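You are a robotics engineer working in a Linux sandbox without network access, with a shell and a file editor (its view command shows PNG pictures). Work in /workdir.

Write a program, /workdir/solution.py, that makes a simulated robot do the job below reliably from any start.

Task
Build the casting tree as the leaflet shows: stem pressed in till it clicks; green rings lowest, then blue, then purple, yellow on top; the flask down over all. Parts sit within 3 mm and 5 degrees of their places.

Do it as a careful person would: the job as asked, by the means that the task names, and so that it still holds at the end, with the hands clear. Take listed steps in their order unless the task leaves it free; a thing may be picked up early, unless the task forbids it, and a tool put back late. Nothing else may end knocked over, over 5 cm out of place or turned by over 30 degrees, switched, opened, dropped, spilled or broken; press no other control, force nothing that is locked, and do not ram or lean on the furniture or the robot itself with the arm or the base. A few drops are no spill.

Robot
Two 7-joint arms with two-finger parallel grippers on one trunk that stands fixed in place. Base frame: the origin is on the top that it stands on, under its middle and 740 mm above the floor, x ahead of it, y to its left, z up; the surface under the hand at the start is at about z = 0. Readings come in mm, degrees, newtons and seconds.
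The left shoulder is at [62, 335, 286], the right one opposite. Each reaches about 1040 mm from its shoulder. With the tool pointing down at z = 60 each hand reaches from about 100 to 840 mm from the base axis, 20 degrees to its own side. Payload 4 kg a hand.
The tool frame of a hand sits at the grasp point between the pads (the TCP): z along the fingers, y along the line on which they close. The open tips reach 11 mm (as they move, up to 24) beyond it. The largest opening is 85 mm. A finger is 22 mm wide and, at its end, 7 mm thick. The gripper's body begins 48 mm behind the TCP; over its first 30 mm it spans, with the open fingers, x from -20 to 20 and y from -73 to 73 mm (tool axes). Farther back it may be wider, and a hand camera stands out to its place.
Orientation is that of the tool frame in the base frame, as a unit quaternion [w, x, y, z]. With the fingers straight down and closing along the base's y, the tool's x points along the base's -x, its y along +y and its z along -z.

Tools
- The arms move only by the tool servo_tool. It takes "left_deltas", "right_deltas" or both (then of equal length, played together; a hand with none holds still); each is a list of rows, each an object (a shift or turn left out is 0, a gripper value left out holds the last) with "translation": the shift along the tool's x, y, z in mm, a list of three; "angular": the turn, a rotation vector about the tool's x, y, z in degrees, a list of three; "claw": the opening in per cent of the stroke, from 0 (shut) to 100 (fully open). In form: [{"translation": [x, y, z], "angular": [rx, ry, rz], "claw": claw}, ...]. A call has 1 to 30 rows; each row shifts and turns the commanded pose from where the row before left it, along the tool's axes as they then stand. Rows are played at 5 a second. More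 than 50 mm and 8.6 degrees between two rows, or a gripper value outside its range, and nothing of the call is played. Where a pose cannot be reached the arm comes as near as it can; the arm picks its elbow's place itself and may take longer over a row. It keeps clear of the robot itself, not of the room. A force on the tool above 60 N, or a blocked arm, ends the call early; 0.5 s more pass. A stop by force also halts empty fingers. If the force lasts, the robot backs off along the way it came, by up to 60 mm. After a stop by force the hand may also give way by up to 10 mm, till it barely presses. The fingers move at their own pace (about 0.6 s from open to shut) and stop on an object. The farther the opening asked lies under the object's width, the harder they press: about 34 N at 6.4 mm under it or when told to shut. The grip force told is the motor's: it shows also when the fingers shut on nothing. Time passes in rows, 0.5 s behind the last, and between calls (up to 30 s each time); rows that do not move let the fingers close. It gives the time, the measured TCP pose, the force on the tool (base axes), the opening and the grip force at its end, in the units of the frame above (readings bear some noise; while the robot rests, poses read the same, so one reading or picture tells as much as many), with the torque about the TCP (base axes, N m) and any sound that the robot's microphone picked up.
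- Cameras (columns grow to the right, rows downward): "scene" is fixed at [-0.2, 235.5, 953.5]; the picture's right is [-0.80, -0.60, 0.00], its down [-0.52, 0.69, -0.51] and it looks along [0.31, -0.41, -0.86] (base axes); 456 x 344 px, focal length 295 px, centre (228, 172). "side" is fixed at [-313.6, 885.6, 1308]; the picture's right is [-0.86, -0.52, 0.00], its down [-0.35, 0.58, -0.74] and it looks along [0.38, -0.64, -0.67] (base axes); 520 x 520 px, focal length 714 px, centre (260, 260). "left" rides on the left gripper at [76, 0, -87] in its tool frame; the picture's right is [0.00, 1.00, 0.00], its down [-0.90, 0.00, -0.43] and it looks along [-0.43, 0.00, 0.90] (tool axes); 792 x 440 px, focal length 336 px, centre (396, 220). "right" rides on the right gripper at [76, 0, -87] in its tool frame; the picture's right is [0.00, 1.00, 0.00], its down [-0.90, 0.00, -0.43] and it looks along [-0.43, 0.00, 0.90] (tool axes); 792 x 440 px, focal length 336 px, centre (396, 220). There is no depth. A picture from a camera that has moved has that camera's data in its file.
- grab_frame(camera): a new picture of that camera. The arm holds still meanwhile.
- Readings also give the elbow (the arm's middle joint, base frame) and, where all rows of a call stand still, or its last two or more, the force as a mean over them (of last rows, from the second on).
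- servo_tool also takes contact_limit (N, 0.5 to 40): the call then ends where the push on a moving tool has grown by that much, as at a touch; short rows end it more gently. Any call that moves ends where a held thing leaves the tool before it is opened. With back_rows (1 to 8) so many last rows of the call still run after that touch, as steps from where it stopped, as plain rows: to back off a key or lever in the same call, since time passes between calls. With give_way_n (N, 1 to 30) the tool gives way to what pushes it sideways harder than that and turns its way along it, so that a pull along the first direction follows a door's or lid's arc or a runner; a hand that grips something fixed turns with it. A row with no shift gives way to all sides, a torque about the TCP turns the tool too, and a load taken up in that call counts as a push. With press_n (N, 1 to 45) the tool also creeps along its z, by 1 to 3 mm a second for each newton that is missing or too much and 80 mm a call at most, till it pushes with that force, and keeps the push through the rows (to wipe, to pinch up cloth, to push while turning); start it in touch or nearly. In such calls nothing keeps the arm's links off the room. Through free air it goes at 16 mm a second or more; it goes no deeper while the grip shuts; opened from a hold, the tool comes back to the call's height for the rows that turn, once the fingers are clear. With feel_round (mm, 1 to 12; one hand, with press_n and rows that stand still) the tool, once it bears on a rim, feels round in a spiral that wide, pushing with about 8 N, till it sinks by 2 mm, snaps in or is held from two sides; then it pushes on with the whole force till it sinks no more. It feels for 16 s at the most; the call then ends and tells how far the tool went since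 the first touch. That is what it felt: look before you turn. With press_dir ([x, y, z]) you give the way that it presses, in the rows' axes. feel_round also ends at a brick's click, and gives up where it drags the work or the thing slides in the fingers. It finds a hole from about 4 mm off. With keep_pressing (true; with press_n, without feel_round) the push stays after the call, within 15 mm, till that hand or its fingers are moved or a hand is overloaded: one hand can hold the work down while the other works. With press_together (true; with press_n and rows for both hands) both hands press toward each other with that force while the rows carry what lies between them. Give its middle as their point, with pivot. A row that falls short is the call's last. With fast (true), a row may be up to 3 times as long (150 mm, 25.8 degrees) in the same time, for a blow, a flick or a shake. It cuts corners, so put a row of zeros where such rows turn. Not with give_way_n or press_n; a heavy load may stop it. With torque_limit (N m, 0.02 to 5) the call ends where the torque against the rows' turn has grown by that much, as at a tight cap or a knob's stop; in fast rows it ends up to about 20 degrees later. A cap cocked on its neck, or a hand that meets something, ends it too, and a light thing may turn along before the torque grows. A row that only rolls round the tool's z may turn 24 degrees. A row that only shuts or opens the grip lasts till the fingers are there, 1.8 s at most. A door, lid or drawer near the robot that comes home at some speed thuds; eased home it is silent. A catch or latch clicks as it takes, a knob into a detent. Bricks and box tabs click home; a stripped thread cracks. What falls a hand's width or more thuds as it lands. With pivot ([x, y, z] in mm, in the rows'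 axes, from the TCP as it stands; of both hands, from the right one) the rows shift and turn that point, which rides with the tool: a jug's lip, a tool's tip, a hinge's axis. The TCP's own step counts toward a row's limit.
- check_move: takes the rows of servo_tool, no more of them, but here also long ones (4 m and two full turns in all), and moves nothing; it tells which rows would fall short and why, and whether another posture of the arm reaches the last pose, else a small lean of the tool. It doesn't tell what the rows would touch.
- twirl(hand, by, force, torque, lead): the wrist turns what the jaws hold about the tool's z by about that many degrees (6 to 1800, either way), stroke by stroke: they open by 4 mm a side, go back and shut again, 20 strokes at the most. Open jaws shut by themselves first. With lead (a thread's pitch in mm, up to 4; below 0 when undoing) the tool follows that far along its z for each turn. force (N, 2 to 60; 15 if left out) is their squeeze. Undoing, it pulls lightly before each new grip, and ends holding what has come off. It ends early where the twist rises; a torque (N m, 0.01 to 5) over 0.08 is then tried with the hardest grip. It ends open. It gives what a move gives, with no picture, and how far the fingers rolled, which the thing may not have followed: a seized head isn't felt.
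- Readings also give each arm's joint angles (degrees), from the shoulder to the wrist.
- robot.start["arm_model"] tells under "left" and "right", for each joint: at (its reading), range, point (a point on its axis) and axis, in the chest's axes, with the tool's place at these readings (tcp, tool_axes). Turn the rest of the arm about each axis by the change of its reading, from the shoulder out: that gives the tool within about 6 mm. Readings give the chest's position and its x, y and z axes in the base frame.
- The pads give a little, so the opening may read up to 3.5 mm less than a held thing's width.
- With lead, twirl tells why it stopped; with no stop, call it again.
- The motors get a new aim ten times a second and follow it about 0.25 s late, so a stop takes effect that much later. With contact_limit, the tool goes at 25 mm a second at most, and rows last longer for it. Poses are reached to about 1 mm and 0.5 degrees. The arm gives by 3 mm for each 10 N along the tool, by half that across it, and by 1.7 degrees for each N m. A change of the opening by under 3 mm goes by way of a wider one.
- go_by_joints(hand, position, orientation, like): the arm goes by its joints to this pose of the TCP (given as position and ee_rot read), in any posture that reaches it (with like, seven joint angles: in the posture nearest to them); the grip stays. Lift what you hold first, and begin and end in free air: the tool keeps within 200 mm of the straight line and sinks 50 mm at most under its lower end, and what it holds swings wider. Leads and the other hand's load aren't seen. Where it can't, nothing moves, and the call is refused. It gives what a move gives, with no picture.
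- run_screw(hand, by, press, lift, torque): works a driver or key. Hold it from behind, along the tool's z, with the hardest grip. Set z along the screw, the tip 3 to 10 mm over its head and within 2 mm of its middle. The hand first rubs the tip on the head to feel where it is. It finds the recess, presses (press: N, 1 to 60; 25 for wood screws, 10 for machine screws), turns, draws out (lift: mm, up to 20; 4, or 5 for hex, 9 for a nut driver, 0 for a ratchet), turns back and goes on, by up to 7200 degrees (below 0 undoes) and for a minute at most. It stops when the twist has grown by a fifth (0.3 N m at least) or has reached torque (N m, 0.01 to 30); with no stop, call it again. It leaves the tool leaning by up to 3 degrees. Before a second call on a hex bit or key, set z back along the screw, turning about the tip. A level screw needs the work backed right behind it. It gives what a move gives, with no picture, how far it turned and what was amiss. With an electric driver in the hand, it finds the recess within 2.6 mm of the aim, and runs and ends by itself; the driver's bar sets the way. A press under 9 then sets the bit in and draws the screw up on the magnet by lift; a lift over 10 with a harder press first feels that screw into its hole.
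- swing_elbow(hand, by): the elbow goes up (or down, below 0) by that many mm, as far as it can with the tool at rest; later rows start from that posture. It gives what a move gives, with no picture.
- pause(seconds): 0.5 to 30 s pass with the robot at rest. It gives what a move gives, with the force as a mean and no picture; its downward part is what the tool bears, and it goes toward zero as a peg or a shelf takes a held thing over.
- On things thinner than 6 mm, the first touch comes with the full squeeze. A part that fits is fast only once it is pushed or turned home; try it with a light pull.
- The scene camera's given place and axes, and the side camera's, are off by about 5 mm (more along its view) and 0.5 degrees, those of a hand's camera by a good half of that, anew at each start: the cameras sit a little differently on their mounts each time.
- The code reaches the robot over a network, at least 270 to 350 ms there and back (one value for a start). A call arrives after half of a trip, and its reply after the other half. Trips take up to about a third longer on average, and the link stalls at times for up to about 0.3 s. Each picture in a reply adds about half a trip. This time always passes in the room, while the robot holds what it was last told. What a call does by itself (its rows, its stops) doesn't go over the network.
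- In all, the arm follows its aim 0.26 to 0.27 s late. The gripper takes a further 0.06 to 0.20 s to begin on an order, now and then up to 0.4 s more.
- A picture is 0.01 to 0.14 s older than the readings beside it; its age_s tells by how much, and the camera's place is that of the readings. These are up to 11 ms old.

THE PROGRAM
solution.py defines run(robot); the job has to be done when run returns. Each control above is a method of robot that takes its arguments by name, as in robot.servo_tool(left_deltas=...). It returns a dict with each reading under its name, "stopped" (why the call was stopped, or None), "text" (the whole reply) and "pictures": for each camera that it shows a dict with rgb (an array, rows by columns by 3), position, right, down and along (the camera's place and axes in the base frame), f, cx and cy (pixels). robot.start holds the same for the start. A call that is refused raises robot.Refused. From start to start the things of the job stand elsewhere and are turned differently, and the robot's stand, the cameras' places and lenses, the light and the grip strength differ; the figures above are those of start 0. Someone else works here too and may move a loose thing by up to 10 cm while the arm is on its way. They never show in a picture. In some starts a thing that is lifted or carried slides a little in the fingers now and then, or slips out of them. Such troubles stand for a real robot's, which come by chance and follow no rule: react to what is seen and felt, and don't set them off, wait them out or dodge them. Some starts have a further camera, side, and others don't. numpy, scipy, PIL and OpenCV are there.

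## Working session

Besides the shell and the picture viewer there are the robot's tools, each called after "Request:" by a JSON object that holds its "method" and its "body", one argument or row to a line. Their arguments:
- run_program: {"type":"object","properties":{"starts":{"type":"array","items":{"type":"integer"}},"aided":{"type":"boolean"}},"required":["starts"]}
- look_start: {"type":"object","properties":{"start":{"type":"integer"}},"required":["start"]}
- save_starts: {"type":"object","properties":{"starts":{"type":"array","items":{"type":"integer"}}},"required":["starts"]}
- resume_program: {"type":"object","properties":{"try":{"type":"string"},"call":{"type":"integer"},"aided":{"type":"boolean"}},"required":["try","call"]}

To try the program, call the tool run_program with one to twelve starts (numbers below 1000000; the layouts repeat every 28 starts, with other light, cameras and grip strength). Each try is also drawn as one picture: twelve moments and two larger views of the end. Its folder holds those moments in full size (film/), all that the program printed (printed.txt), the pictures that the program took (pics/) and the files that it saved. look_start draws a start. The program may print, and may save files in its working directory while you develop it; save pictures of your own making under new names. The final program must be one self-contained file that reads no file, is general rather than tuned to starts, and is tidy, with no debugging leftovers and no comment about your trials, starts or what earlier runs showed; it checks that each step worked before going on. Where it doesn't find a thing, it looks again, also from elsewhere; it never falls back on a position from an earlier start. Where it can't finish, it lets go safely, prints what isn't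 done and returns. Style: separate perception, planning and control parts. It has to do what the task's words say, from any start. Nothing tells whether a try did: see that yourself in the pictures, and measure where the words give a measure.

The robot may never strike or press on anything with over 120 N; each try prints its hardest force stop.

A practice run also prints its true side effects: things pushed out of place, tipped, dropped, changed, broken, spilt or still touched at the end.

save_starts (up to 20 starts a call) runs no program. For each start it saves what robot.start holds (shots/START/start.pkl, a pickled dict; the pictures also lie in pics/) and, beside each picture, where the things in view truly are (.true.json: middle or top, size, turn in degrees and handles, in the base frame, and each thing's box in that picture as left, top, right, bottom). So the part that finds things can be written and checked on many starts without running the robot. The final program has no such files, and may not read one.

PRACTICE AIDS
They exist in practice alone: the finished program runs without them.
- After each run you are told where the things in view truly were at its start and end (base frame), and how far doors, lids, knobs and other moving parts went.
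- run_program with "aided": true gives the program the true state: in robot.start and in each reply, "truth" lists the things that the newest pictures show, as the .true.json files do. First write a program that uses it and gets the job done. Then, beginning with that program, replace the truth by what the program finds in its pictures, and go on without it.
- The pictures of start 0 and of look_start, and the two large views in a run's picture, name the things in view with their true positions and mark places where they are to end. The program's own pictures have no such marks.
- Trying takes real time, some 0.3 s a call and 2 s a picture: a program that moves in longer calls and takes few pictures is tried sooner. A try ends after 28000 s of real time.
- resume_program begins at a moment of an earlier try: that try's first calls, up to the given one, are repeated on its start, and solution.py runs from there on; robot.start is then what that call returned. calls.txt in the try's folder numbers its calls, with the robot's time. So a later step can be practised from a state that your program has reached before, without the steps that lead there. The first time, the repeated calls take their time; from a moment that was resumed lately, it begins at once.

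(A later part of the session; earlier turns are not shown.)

View /workdir/v/scenes0.png

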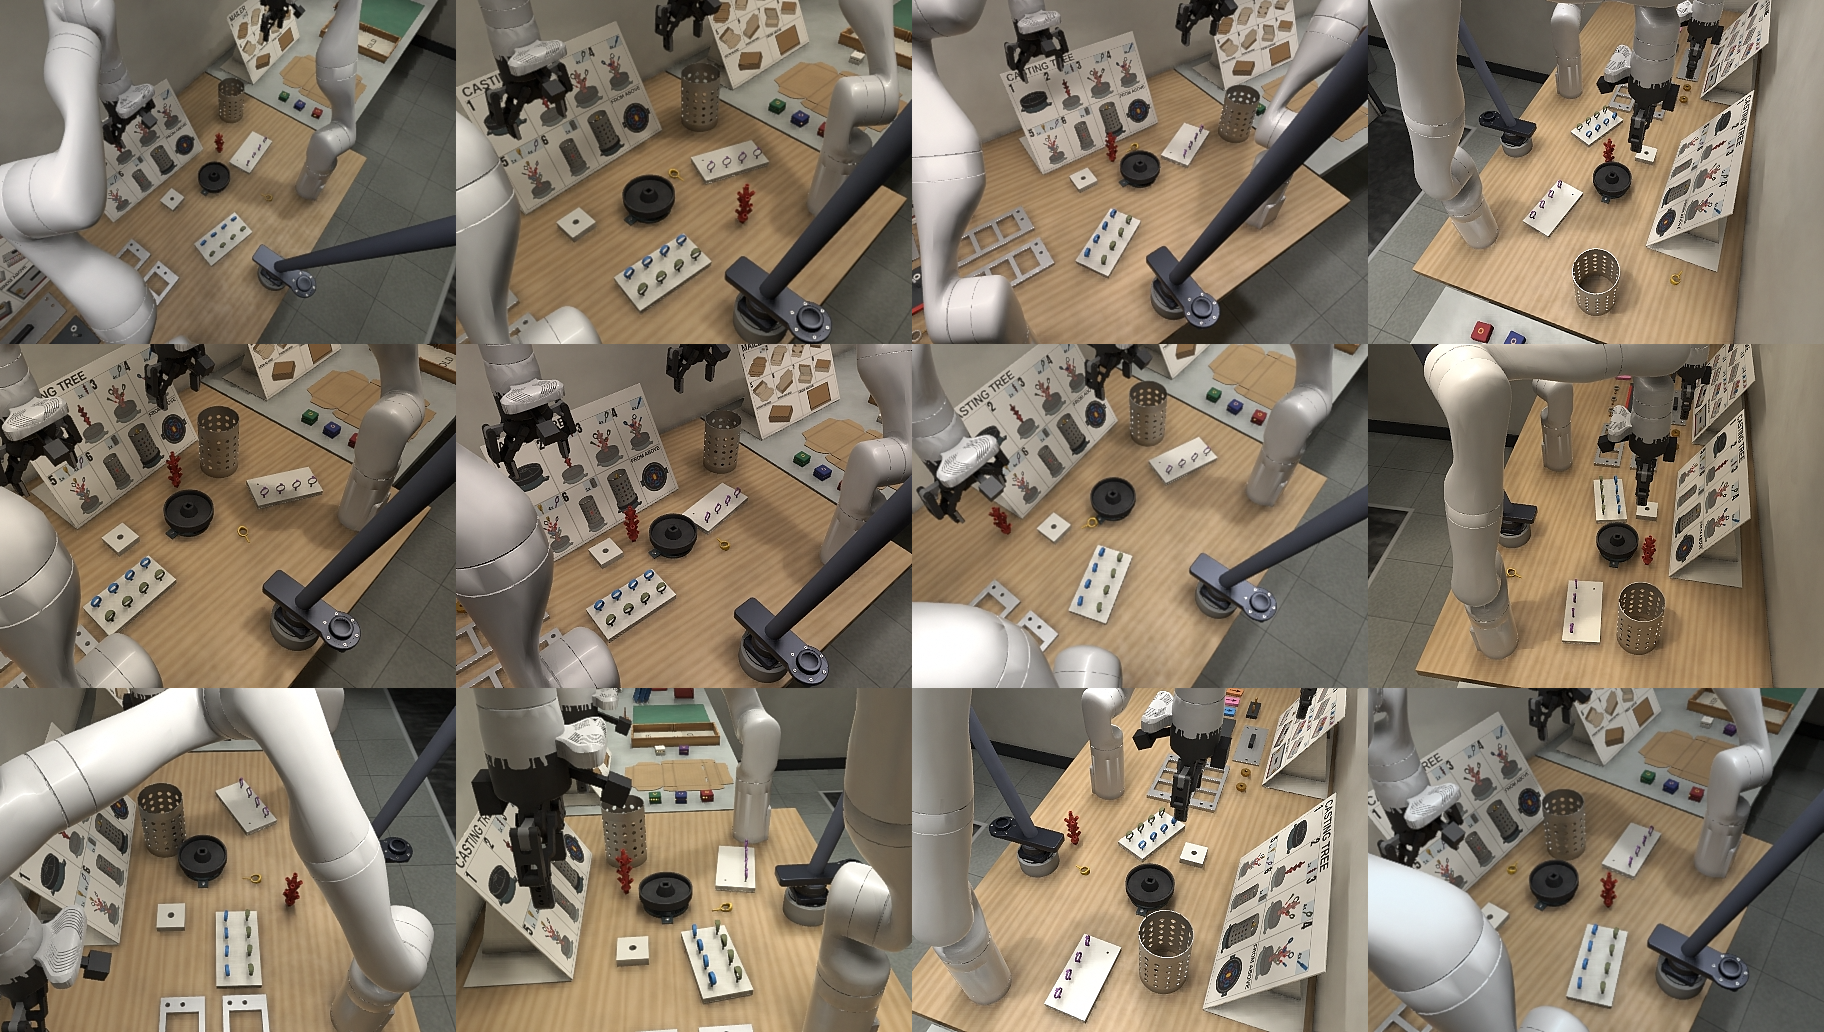

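View /workdir/runs/002_start1/pics/000_right.png

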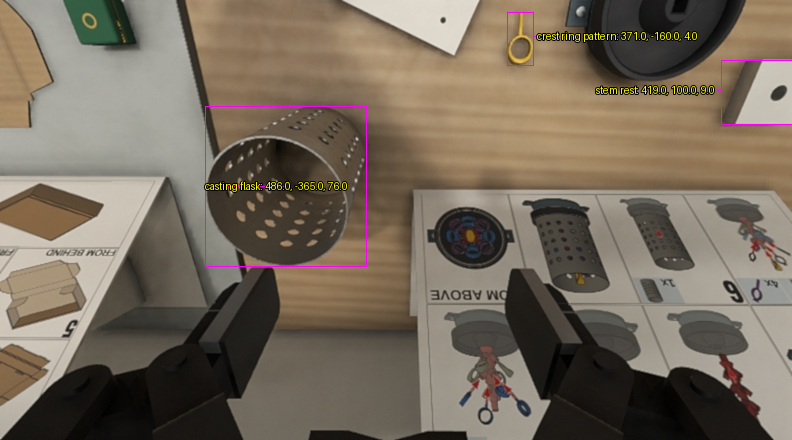

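```bash
mkdir -p /workdir/dev; cd /workdir/dev; cat > lib0.py <<'E'
import numpy as np, cv2, pickle, os, time
from scipy.spatial.transform import Rotation as Rot
def unit(v):
    v=np.asarray(v,float); return v/np.linalg.norm(v)
def qR(q): return Rot.from_quat([q[1],q[2],q[3],q[0]]).as_matrix()
def Rq(R):
    q=Rot.from_matrix(R).as_quat(); return [float(q[3]),float(q[0]),float(q[1]),float(q[2])]
def rv(v): return Rot.from_rotvec(np.radians(np.asarray(v,float))).as_matrix()
def vr(R): return np.degrees(Rot.from_matrix(R).as_rotvec())
DOWN=np.diag([-1.,1,-1])
def down(yaw): return rv([0,0,yaw])@DOWN
CAMP=np.array([76.,0,-87]); CA=unit([-0.4292,0,0.9032]); CD=np.array([-CA[2],0,CA[0]]); CR=np.array([0,1.,0])
CAMR=np.c_[CR,CD,CA]
def look_pose(target,along,dist,pdown):
    a=unit(along); d=np.asarray(pdown,float); d=unit(d-a*(d@a)); r=np.cross(d,a)
    R=np.c_[r,d,a]@CAMR.T
    return np.asarray(target,float)-a*dist-R@CAMP,R
def frame(z,x):
    z=unit(z); x=np.asarray(x,float); x=unit(x-z*(x@z)); return np.c_[x,np.cross(z,x),z]
class Bot:
    def __init__(s,robot):
        s.r=robot; s.last=robot.start; s.n=0
    def pose(s,h): return np.array(s.last[h+'_position'],float),qR(s.last[h+'_ee_rot'])
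    def rows(s,p,R,p1,R1,step=45,astep=8):
        n=int(max(1,np.ceil(np.linalg.norm(p1-p)/step),np.ceil(np.linalg.norm(vr(R.T@R1))/astep)))
        w=vr(R.T@R1)/n; d=(p1-p)/n; out=[]
        for i in range(n):
            out.append({'translation':[float(x) for x in R.T@d],'angular':[float(x) for x in w]}); R=R@rv(w)
        return out
    def servo(s,h,rows,**k):
        for i in range(0,len(rows),30):
            s.last=s.r.servo_tool(**{h+'_deltas':rows[i:i+30]},**k)
            if s.last['stopped']: print('STOP',s.last['stopped']); break
        return s.last
    def move(s,h,p1,R1=None,step=45,astep=8,claw=None,**k):
        p,R=s.pose(h); p1=np.asarray(p1,float)
        if R1 is None: R1=R
        rows=s.rows(p,R,p1,R1,step,astep)
        if claw is not None: rows[0]['claw']=claw
        s.servo(h,rows,**k)
        p,R=s.pose(h)
        print('move',h,np.round(p1,1),'err',np.round(p-p1,2),np.round(vr(R@R1.T),2),'F',s.last[h+'_force'],'q',s.last[h+'_joint angles'],'t',s.last['time'])
    def claw(s,h,c):
        s.servo(h,[{'claw':c}]); print('claw',s.last[h+'_finger_gap'],s.last[h+'_grip_force'])
    def joints(s,h,p,R,like=None):
        k={} if like is None else {'like':[float(x) for x in like]}
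        s.last=s.r.go_by_joints(hand=h,position=[float(x) for x in p],orientation=Rq(R),**k)
        p0,R0=s.pose(h)
        print('joints',h,np.round(p,1),'err',np.round(p0-p,2),np.round(vr(R0@R.T),2),'q',s.last[h+'_joint angles'],'t',s.last['time'],s.last['stopped'])
    def grab(s,cam,name=None):
        r=s.r.grab_frame(camera=cam); pic=r['pictures'][cam]
        s.n+=1
        pickle.dump({'pic':pic,'last':{k:v for k,v in s.last.items() if k!='pictures'},'reply':{k:v for k,v in r.items() if k!='pictures'}},open(f'{name or s.n}.pkl','wb'))
        return pic
E
cat > e1.py <<'E'
def run(robot):
    b=Bot(robot)
    print([a for a in dir(robot) if not a.startswith('_')])
    b.move('left',[400,60,366],down(0))
    print(b.last['text']); print(list(b.last.keys()), list(b.last['pictures'].keys()))
    n=unit([np.cos(np.radians(-8))*0.85,np.sin(np.radians(-8))*0.85,-0.5])
    for i,(t,d) in enumerate([([570,70,130],230),([560,-60,130],230),([550,-170,130],230)]):
        p,R=look_pose(t,n,d,[0,0,1])
        try:
            b.move('left',p,R); b.grab('left',f'leaf{i}')
        except robot.Refused as e: print(e)
    b.move('left',[350,250,350],down(0))
    S=np.array([412,-265,58.])
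    for i,(al,d) in enumerate([([0,0,-1],220),([1,0,-1],190),([1,1,-1.0],190),([1,0,-0.45],190),([1,-1,-1.0],190)]):
        p,R=look_pose(S,al,d,[al[0]+1e-3,al[1],0.])
        p0,R0=b.pose('right')
        b.move('right',[p0[0],p0[1],300]); b.move('right',[p[0],p[1],300],R)
        b.move('right',p,R); b.grab('right',f'stem{i}')
    for nm,t,d in [('base',[325,-150,20],170),('crest',[161,-209,4],150),('claw',[288,-330,30],190),('rack',[190,0,30],200)]:
        p0,R0=b.pose('right')
        p,R=look_pose(t,[0.2,0,-1],d,[1,0,0])
        b.move('right',[p0[0],p0[1],250]); b.move('right',[p[0],p[1],250],R)
        b.move('right',p,R); b.grab('right',nm)
    print(b.last['text'])
E
cat lib0.py e1.py > ../solution.py
```

```text
(no output)
```

Request:
{"method": "run_program", "body": {
  "starts": [0],
  "aided": true
}}

```text
start 0: the program ran to its end; ended at 71 s after 44 calls; force stops 0; side effects: none; picture: runs/004_start0/film.png
truly, at the start (base frame, mm): signet ring pattern middle [184.0, 71.0, 26.0], turned -97.0 degrees; signet ring pattern middle [174.0, 30.0, 26.0], turned -109.0 degrees; signet ring pattern middle [164.0, -11.0, 26.0], turned -101.0 degrees; signet ring pattern middle [154.0, -52.0, 26.0], turned -113.0 degrees; plain band pattern middle [229.0, 60.0, 25.0], turned -97.0 degrees; plain band pattern middle [219.0, 19.0, 25.0], turned -109.0 degrees; plain band pattern middle [209.0, -22.0, 25.0], turned -101.0 degrees; plain band pattern middle [199.0, -63.0, 25.0], turned -113.0 degrees; claw ring pattern middle [285.0, -270.0, 26.0], turned -80.0 degrees; claw ring pattern middle [287.0, -312.0, 26.0], turned -92.0 degrees; crest ring pattern middle [161.0, -209.0, 4.0], turned -85.0 degrees; casting flask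 middle [492.0, -448.0, 76.0], turned 159.0 degrees; wax stem middle [412.0, -265.0, 58.0], turned -146.0 degrees; green case middle [359.0, -655.0, 13.0], turned -87.0 degrees; casting tree leaflet middle [593.0, -40.0, 133.0], turned -98.0 degrees; blue case middle [279.0, -650.0, 13.0], turned -94.0 degrees
truly, at the end (base frame, mm): signet ring pattern middle [184.0, 71.0, 26.0], turned -97.0 degrees; signet ring pattern middle [174.0, 30.0, 26.0], turned -109.0 degrees; signet ring pattern middle [164.0, -11.0, 26.0], turned -101.0 degrees; signet ring pattern middle [154.0, -52.0, 26.0], turned -113.0 degrees; plain band pattern middle [229.0, 60.0, 25.0], turned -97.0 degrees; plain band pattern middle [219.0, 19.0, 25.0], turned -109.0 degrees; plain band pattern middle [209.0, -22.0, 25.0], turned -101.0 degrees; plain band pattern middle [199.0, -63.0, 25.0], turned -113.0 degrees; claw ring pattern middle [285.0, -270.0, 26.0], turned -80.0 degrees; claw ring pattern middle [287.0, -312.0, 26.0], turned -92.0 degrees; crest ring pattern middle [161.0, -209.0, 4.0], turned -85.0 degrees; casting flask middle [492.0, -448.0, 76.0], turned 159.0 degrees; wax stem middle [412.0, -265.0, 58.0], turned -146.0 degrees; drilled block middle [191.0, 4.0, 8.0], turned -104.0 degrees; stem rest middle [419.0, 0.0, 9.0], turned -90.0 degrees; window frame middle [269.0, 295.0, 6.0], turned -90.0 degrees
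truly, parts that move: mailer left lid wing turns from 90 (shut) to 0 (open) degrees: 0 at the start, 0 to 0 on the way, 0 at the end
] F [-0.9, -0.2, 1.0] q [81.8, 83.7, 143.8, 121.7, -55.6, 100.1, -169.7] t 47.4
move right [ 344.2 -150.   250. ] err [-0.96 -1.2  -0.1 ] [-0.09 -0.33  0.24] F [0.4, -0.4, -0.3] q [78.4, 53.1, 104.1, 101.7, -43.9, 105.9, -149.0] t 50.0
move right [ 344.2 -150.    83.8] err [-1.76  1.1  -2.4 ] [-0.11  0.26  0.01] F [-0.4, 0.3, 0.5] q [74.3, 67.8, 89.7, 115.0, -60.7, 91.8, -141.7] t 51.6
move right [ 342.4 -148.9  250. ] err [ 1.6 -1.3  2.3] [ 0.11 -0.11 -0.01] F [0.2, 0.1, 0.6] q [78.1, 52.3, 103.2, 101.0, -43.5, 105.9, -150.1] t 54.0
move right [ 184.1 -209.   250. ] err [-1.19  0.6  -0.9 ] [ 0.34  0.03 -0.04] F [-0.1, -0.2, -0.3] q [112.3, 36.7, 123.6, 126.7, -25.1, 90.5, -156.0] t 56.3
move right [ 184.1 -209.    48.2] err [ 0.21 -1.2  30.61] [-0.36  0.03 -0.07] F [-0.3, 0.5, 0.6] q [85.4, 46.2, 85.3, 145.1, -52.0, 62.7, -137.6] t 58.1
move right [ 184.3 -210.2  250. ] err [ 1.2 -0.4 -0.2] [-0.1   0.    0.13] F [-0.5, 0.8, -0.2] q [113.3, 35.2, 122.6, 126.3, -24.2, 89.4, -158.4] t 60.4
move right [ 303.2 -330.   250. ] err [-0.94  0.    0.2 ] [ 0.11  0.14 -0.01] F [0.1, -0.5, -0.7] q [68.7, 24.9, 94.1, 115.0, -18.4, 80.9, -146.3] t 62.2
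move right [ 303.2 -330.   113.4] err [-0.44 -1.3   0.29] [-0.01  0.26 -0.11] F [0.1, -0.1, -0.5] q [49.7, 37.9, 73.2, 128.1, -35.4, 60.3, -132.6] t 63.9
move right [ 302.8 -331.3  250. ] err [-0.9  1.2 -0.7] [-0.   -0.36  0.  ] F [-0.4, 0.5, -1.1] q [69.2, 24.7, 94.3, 115.3, -18.3, 80.4, -146.5] t 66.2
move right [203.3   0.  250. ] err [-1.18  0.1   0.8 ] [-0.34 -0.1   0.04] F [-0.1, 0.3, 0.1] q [107.1, 58.5, 110.1, 102.1, -53.0, 114.1, -175.6] t 68.7
move right [203.3   0.  123.2] err [ 1.32  0.1  -1.12] [0.03 0.26 0.23] F [0.2, 0.8, 0.1] q [105.1, 65.2, 95.3, 113.8, -63.0, 98.9, -171.1] t 70.2
time: 70.2
left_position: [350.4, 249.5, 348.9]
left_ee_rot: [0.003, 0.0, 1.0, -0.001]
left_force: [0.1, -0.1, -0.5]
left_moment: [-0.02, -0.02, 0.0]
left_finger_gap: 85.2
left_grip_force: 0.1
left_joint angles: [-7.8, -1.0, -22.4, 99.7, -0.4, 80.8, 165.6]
left_elbow: [47.0, 335.3, 706.5]
right_position: [204.6, 0.1, 122.1]
right_ee_rot: [-0.125, -0.002, 0.992, 0.0]
right_force: [0.2, 0.8, 0.1]
right_moment: [0.03, 0.0, 0.04]
right_finger_gap: 85.3
right_grip_force: 0.1
right_joint angles: [105.1, 65.2, 95.3, 113.8, -63.0, 98.9, -171.1]
right_elbow: [-27.7, 47.7, 454.4]
right joints allow a turn about the tool's z of: [0.0, -360.0]
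chest position: [0.0, 0.0, 285.8]
chest axes: [[1.0, 0.0, 0.0], [0.0, 1.0, 0.0], [0.0, 0.0, 1.0]]
```

```bash
cd /workdir/runs/004_start0; ls . pics; head -c 5000 printed.txt; head -20 calls.txt
```

```text
.:
base.pkl
calls.txt
claw.pkl
crest.pkl
film
film.png
leaf0.pkl
leaf1.pkl
leaf2.pkl
pics
printed.txt
rack.pkl
solution.py
stem0.pkl
stem1.pkl
stem2.pkl
stem3.pkl
stem4.pkl

pics:
000_left.json
000_left.png
000_right.json
000_right.png
000_scene.json
000_scene.png
000_side.json
000_side.png
003_left.json
003_left.png
006_left.json
006_left.png
008_left.json
008_left.png
015_right.json
015_right.png
020_right.json
020_right.png
025_right.json
025_right.png
030_right.json
030_right.png
035_right.json
035_right.png
040_right.json
040_right.png
045_right.json
045_right.png
050_right.json
050_right.png
055_right.json
055_right.png
['Refused', 'start']
move left [400.  60. 366.] err [ 0.2 -0.3  0.6] [-0.11 -0.23  0.  ] F [0.1, 0.3, 0.2] q [20.9, 18.4, -25.5, 75.3, 7.9, 87.8, 134.4] t 1.2
time: 1.2
left_position: [400.2, 59.7, 366.6]
left_ee_rot: [0.002, 0.0, 1.0, -0.001]
left_force: [0.1, 0.3, 0.2]
left_moment: [-0.03, -0.01, -0.01]
left_finger_gap: 85.2
left_grip_force: 0.1
left_joint angles: [20.9, 18.4, -25.5, 75.3, 7.9, 87.8, 134.4]
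left_elbow: [184.3, 288.1, 683.7]
right_position: [435.1, -613.7, 312.3]
right_ee_rot: [0.0, 0.0, 1.0, 0.0]
right_force: [0.9, 0.1, -0.4]
right_moment: [-0.01, -0.04, 0.03]
right_finger_gap: 85.3
right_grip_force: 0.2
right_joint angles: [-21.0, 23.1, 25.1, 77.9, -9.7, 81.1, -134.1]
right_elbow: [215.0, -393.8, 672.3]
left joints allow a turn about the tool's z of: [80.0, -330.0]
chest position: [0.0, 0.0, 285.8]
chest axes: [[1.0, 0.0, 0.0], [0.0, 1.0, 0.0], [0.0, 0.0, 1.0]]
['stopped', 'text', 'time', 'left_position', 'left_ee_rot', 'left_force', 'left_moment', 'left_finger_gap', 'left_grip_force', 'left_joint angles', 'left_elbow', 'right_position', 'right_ee_rot', 'right_force', 'right_moment', 'right_finger_gap', 'right_grip_force', 'right_joint angles', 'right_elbow', "left joints allow a turn about the tool's z of", 'chest position', 'chest axes', 'truth', 'pictures'] []
move left [484.3  82.  217.2] err [-2.51 -0.64 -0.22] [0.02 0.44 0.2 ] F [-0.3, -0.6, 0.4] q [27.4, 16.3, -17.5, 118.0, 55.6, 28.7, 99.0] t 3.4
move left [474.3 -48.  217.2] err [1.89 1.86 0.58] [-0.03 -0.17 -0.16] F [0.1, 0.4, 0.0] q [41.1, 26.9, -19.8, 102.0, 55.9, 42.4, 91.3] t 6.2
move left [ 464.3 -158.   217.2] err [-2.21 -0.54 -2.12] [ 0.32  0.06 -0.06] F [-0.2, -0.2, 0.4] q [51.1, 37.8, -21.1, 83.2, 53.9, 54.3, 91.5] t 8.4
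move left [350. 250. 350.] err [ 0.5 -0.7 -1.2] [-0.23 -0.46  0.  ] F [-0.2, -0.5, -0.2] q [-7.9, -1.1, -22.4, 99.8, -0.5, 80.7, 165.6] t 11.9
move right [ 435.2 -613.6  300. ] err [-0.7  0.2 -0.2] [0. 0. 0.] F [-0.6, -0.1, 0.6] q [-20.9, 23.4, 25.1, 79.9, -9.9, 78.9, -133.9] t 13.0
move right [ 443.3 -265.   300. ] err [ 0.3 -1.5  0. ] [ 0.11 -0.24 -0.03] F [-0.6, 0.1, -1.0] q [23.2, 31.6, 28.8, 73.1, -12.9, 104.0, -175.2] t 16.3
move right [ 443.3 -265.   166.8] err [-0.3  0.3  0.4] [-0.11  0.24  0.03] F [-0.5, -0.1, 1.1] q [27.8, 40.9, 35.5, 86.4, -19.9, 86.0, -168.1] t 18.5
move right [ 443.  -264.7  300. ] err [-0.7  2.  -0.9] [0. 0. 0.] F [0.5, -0.9, -1.1] q [28.4, 33.3, 37.9, 73.3, -16.3, 105.3, -171.6] t 21.3
move right [ 378.4 -265.   300. ] err [ 0.39 -1.8   0.3 ] [ 0.09 -0.11  0.13] F [0.3, -0.8, -0.1] q [120.7, 23.8, 133.2, 121.3, -25.4, 57.7, -157.5] t 24.3
move right [ 378.4 -265.   135.9] err [-0.21 -1.   -0.06] [-0.02  0.13  0.11] F [-0.1, 0.6, -0.7] q [78.1, 21.5, 79.5, 142.7, -59.6, 23.5, -129.2] t 26.2
move right [ 378.2 -266.   300. ] err [ 1.   0.  -0.2] [ 0.02 -0.13 -0.11] F [0.6, -0.1, -0.6] q [112.3, 28.6, 130.9, 121.3, -31.4, 61.9, -150.1] t 28.6
move right [ 379.3 -297.7  300. ] err [-0.9   0.64  0.3 ] [-0.09  0.17  0.02] F [0.0, 0.1, 0.2] q [127.1, 10.5, 157.3, 123.9, -36.7, 63.1, -88.6] t 30.7
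move right [ 379.3 -297.7  129.1] err [ 0.7   0.34 -1.65] [-0.07  0.21 -0.12] F [0.0, -0.7, -0.4] q [121.0, -19.9, 137.2, 144.6, -60.1, 14.8, -57.8] t 32.6
move right [ 380.  -297.4  300. ] err [-1.6  0.9  1.2] [ 0.1  -0.47 -0.13] F [0.0, 0.2, -0.2] q [108.7, 14.0, 143.9, 124.4, -40.9, 67.4, -83.2] t 35.2
move right [ 353. -265.  300.] err [ 0.42 -1.3   0.8 ] [-0.04  0.11  0.11] F [0.0, 0.5, -0.3] q [106.5, 52.6, 155.4, 140.0, -54.9, 70.0, -115.5] t 38.2
move right [ 353.  -265.   118.9] err [  1.12  -0.5  150.82] [-0.11  0.11 -0.04] F [-0.6, -0.2, -0.3] q [94.0, 59.1, 155.5, 145.0, -59.5, 79.7, -104.7] t 39.8
move right [ 354.1 -265.5  300. ] err [-0.8 -0.7  0. ] [-0.    0.11 -0.  ] F [-0.1, 0.1, 0.0] q [95.1, 58.0, 158.1, 140.0, -56.5, 82.3, -108.3] t 41.4
move right [ 379.3 -232.3  300. ] err [0.6  0.36 0.2 ] [-0.22  0.3  -0.1 ] F [0.1, -0.4, -0.1] q [79.0, 79.9, 148.8, 114.8, -52.3, 105.1, -168.4] t 43.5
move right [ 379.3 -232.3  129.1] err [-0.1   0.56 -0.75] [ 0.08 -0.07  0.13] F [0.0, -0.5, 0.5] q [83.2, 99.9, 134.0, 133.2, -69.3, 99.1, -171.9] t 45.2
move right [ 379.2 -231.7  250. ] err [0.5 0.  1. ] [ 0.33 -0.14 -0.02] F [-0.9, -0.2, 1.0] q [81.8, 83.7, 143.8, 121.7, -55.6, 100.1, -169.7] t 47.4
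move right [ 344.2 -150.   250. ] err [-0.96 -1.2  -0.1 ] [-0.09 -0.33  0.24] F [0.4, -0.4, -0.3] q [78.4, 53.1, 104.1, 101.7, -43.9, 105.9, -149.0] t 50.0
move right [ 344.2 -150.    83.8] err [-1.76  1.1  -2.4 ] [-0.11  0.26  0.01] F [-0.4, 0.3, 0.5] q [74.3, 67.8, 89.7, 115.0, -60.7, 91.8, -141.7] t 51.6
move right [ 342.4 -148.9  250. ] err [ 1.6 -1.3  2.3] [ 0.11 -0.11 -0.01] F [0.2, 0.1, 0.6] q [78.1, 52.3, 103.2, 101.0, -43.5, 105.9, -150.1] t 54.0
move right [ 184.1 -209.   250. ] err [-1.19  0.6  -0.9 ] [ 0.34  0.03 -0.04] F [-0.1, -0.2, -0.3] q [112.3, 36.7, 123.6, 126.7, -25.1, 90.5, -156.0] t 56.3
move right [ 184.1 -209.    48.2] err [ 0.21 -1.2  30.61] [-0.36  0.03 -0.01 1.2 s servo_tool
2 3.4 s servo_tool
3 3.8 s grab_frame
4 6.2 s servo_tool
5 6.6 s grab_frame
6 8.4 s servo_tool
7 8.7 s grab_frame
8 11.9 s servo_tool
9 13.0 s servo_tool
10 16.3 s servo_tool
11 18.5 s servo_tool
12 18.9 s grab_frame
13 21.3 s servo_tool
14 24.3 s servo_tool
15 26.2 s servo_tool
16 26.5 s grab_frame
17 28.6 s servo_tool
18 30.7 s servo_tool
19 32.6 s servo_tool
20 32.9 s grab_frame
```

View /workdir/runs/004_start0/film.png

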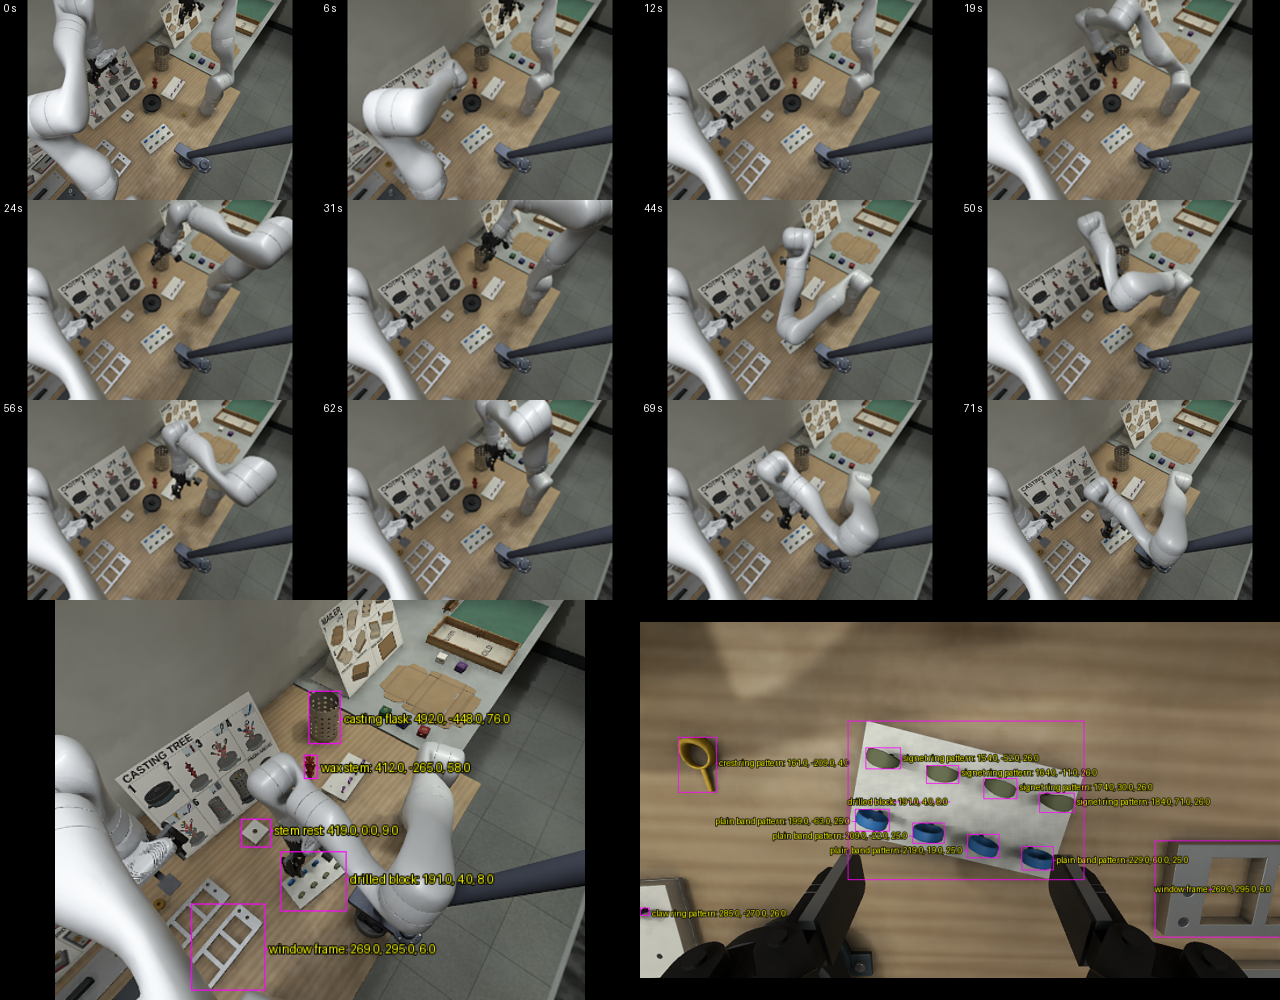

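```bash
cd /workdir; cat > dev/view.py <<'E'
import sys,pickle,numpy as np,cv2
def load(f):
    if f.endswith('.pkl'): return pickle.load(open(f,'rb'))['pic']['rgb']
    return cv2.imread(f)[:,:,::-1]
def sheet(ims,cols,out):
    h=max(i.shape[0] for i in ims); w=max(i.shape[1] for i in ims)
    rows=(len(ims)+cols-1)//cols
    S=np.zeros((rows*h,cols*w,3),np.uint8)
    for k,i in enumerate(ims): S[k//cols*h:k//cols*h+i.shape[0],k%cols*w:k%cols*w+i.shape[1]]=i
    cv2.imwrite(out,S[:,:,::-1])
def crop(im,x0,y0,x1,y1,s): return cv2.resize(np.ascontiguousarray(im[y0:y1,x0:x1]),None,fx=s,fy=s,interpolation=cv2.INTER_CUBIC)
if __name__=='__main__':
    sheet([load(f) for f in sys.argv[3:]],int(sys.argv[2]),sys.argv[1])
E
cd runs/004_start0; python3 -c "
import sys; sys.path.insert(0,'../../dev')
from view import *
sheet([crop(load(f'leaf{i}.pkl')[::-1,::-1],0,0,792,440,1.6) for i in (0,2)],1,'../../v/a.png')
sheet([load(f+'.pkl') for f in 'stem0 stem1 stem2 stem4 base crest claw rack'.split()],2,'../../v/b.png')
"
```

```text
(no output)
```

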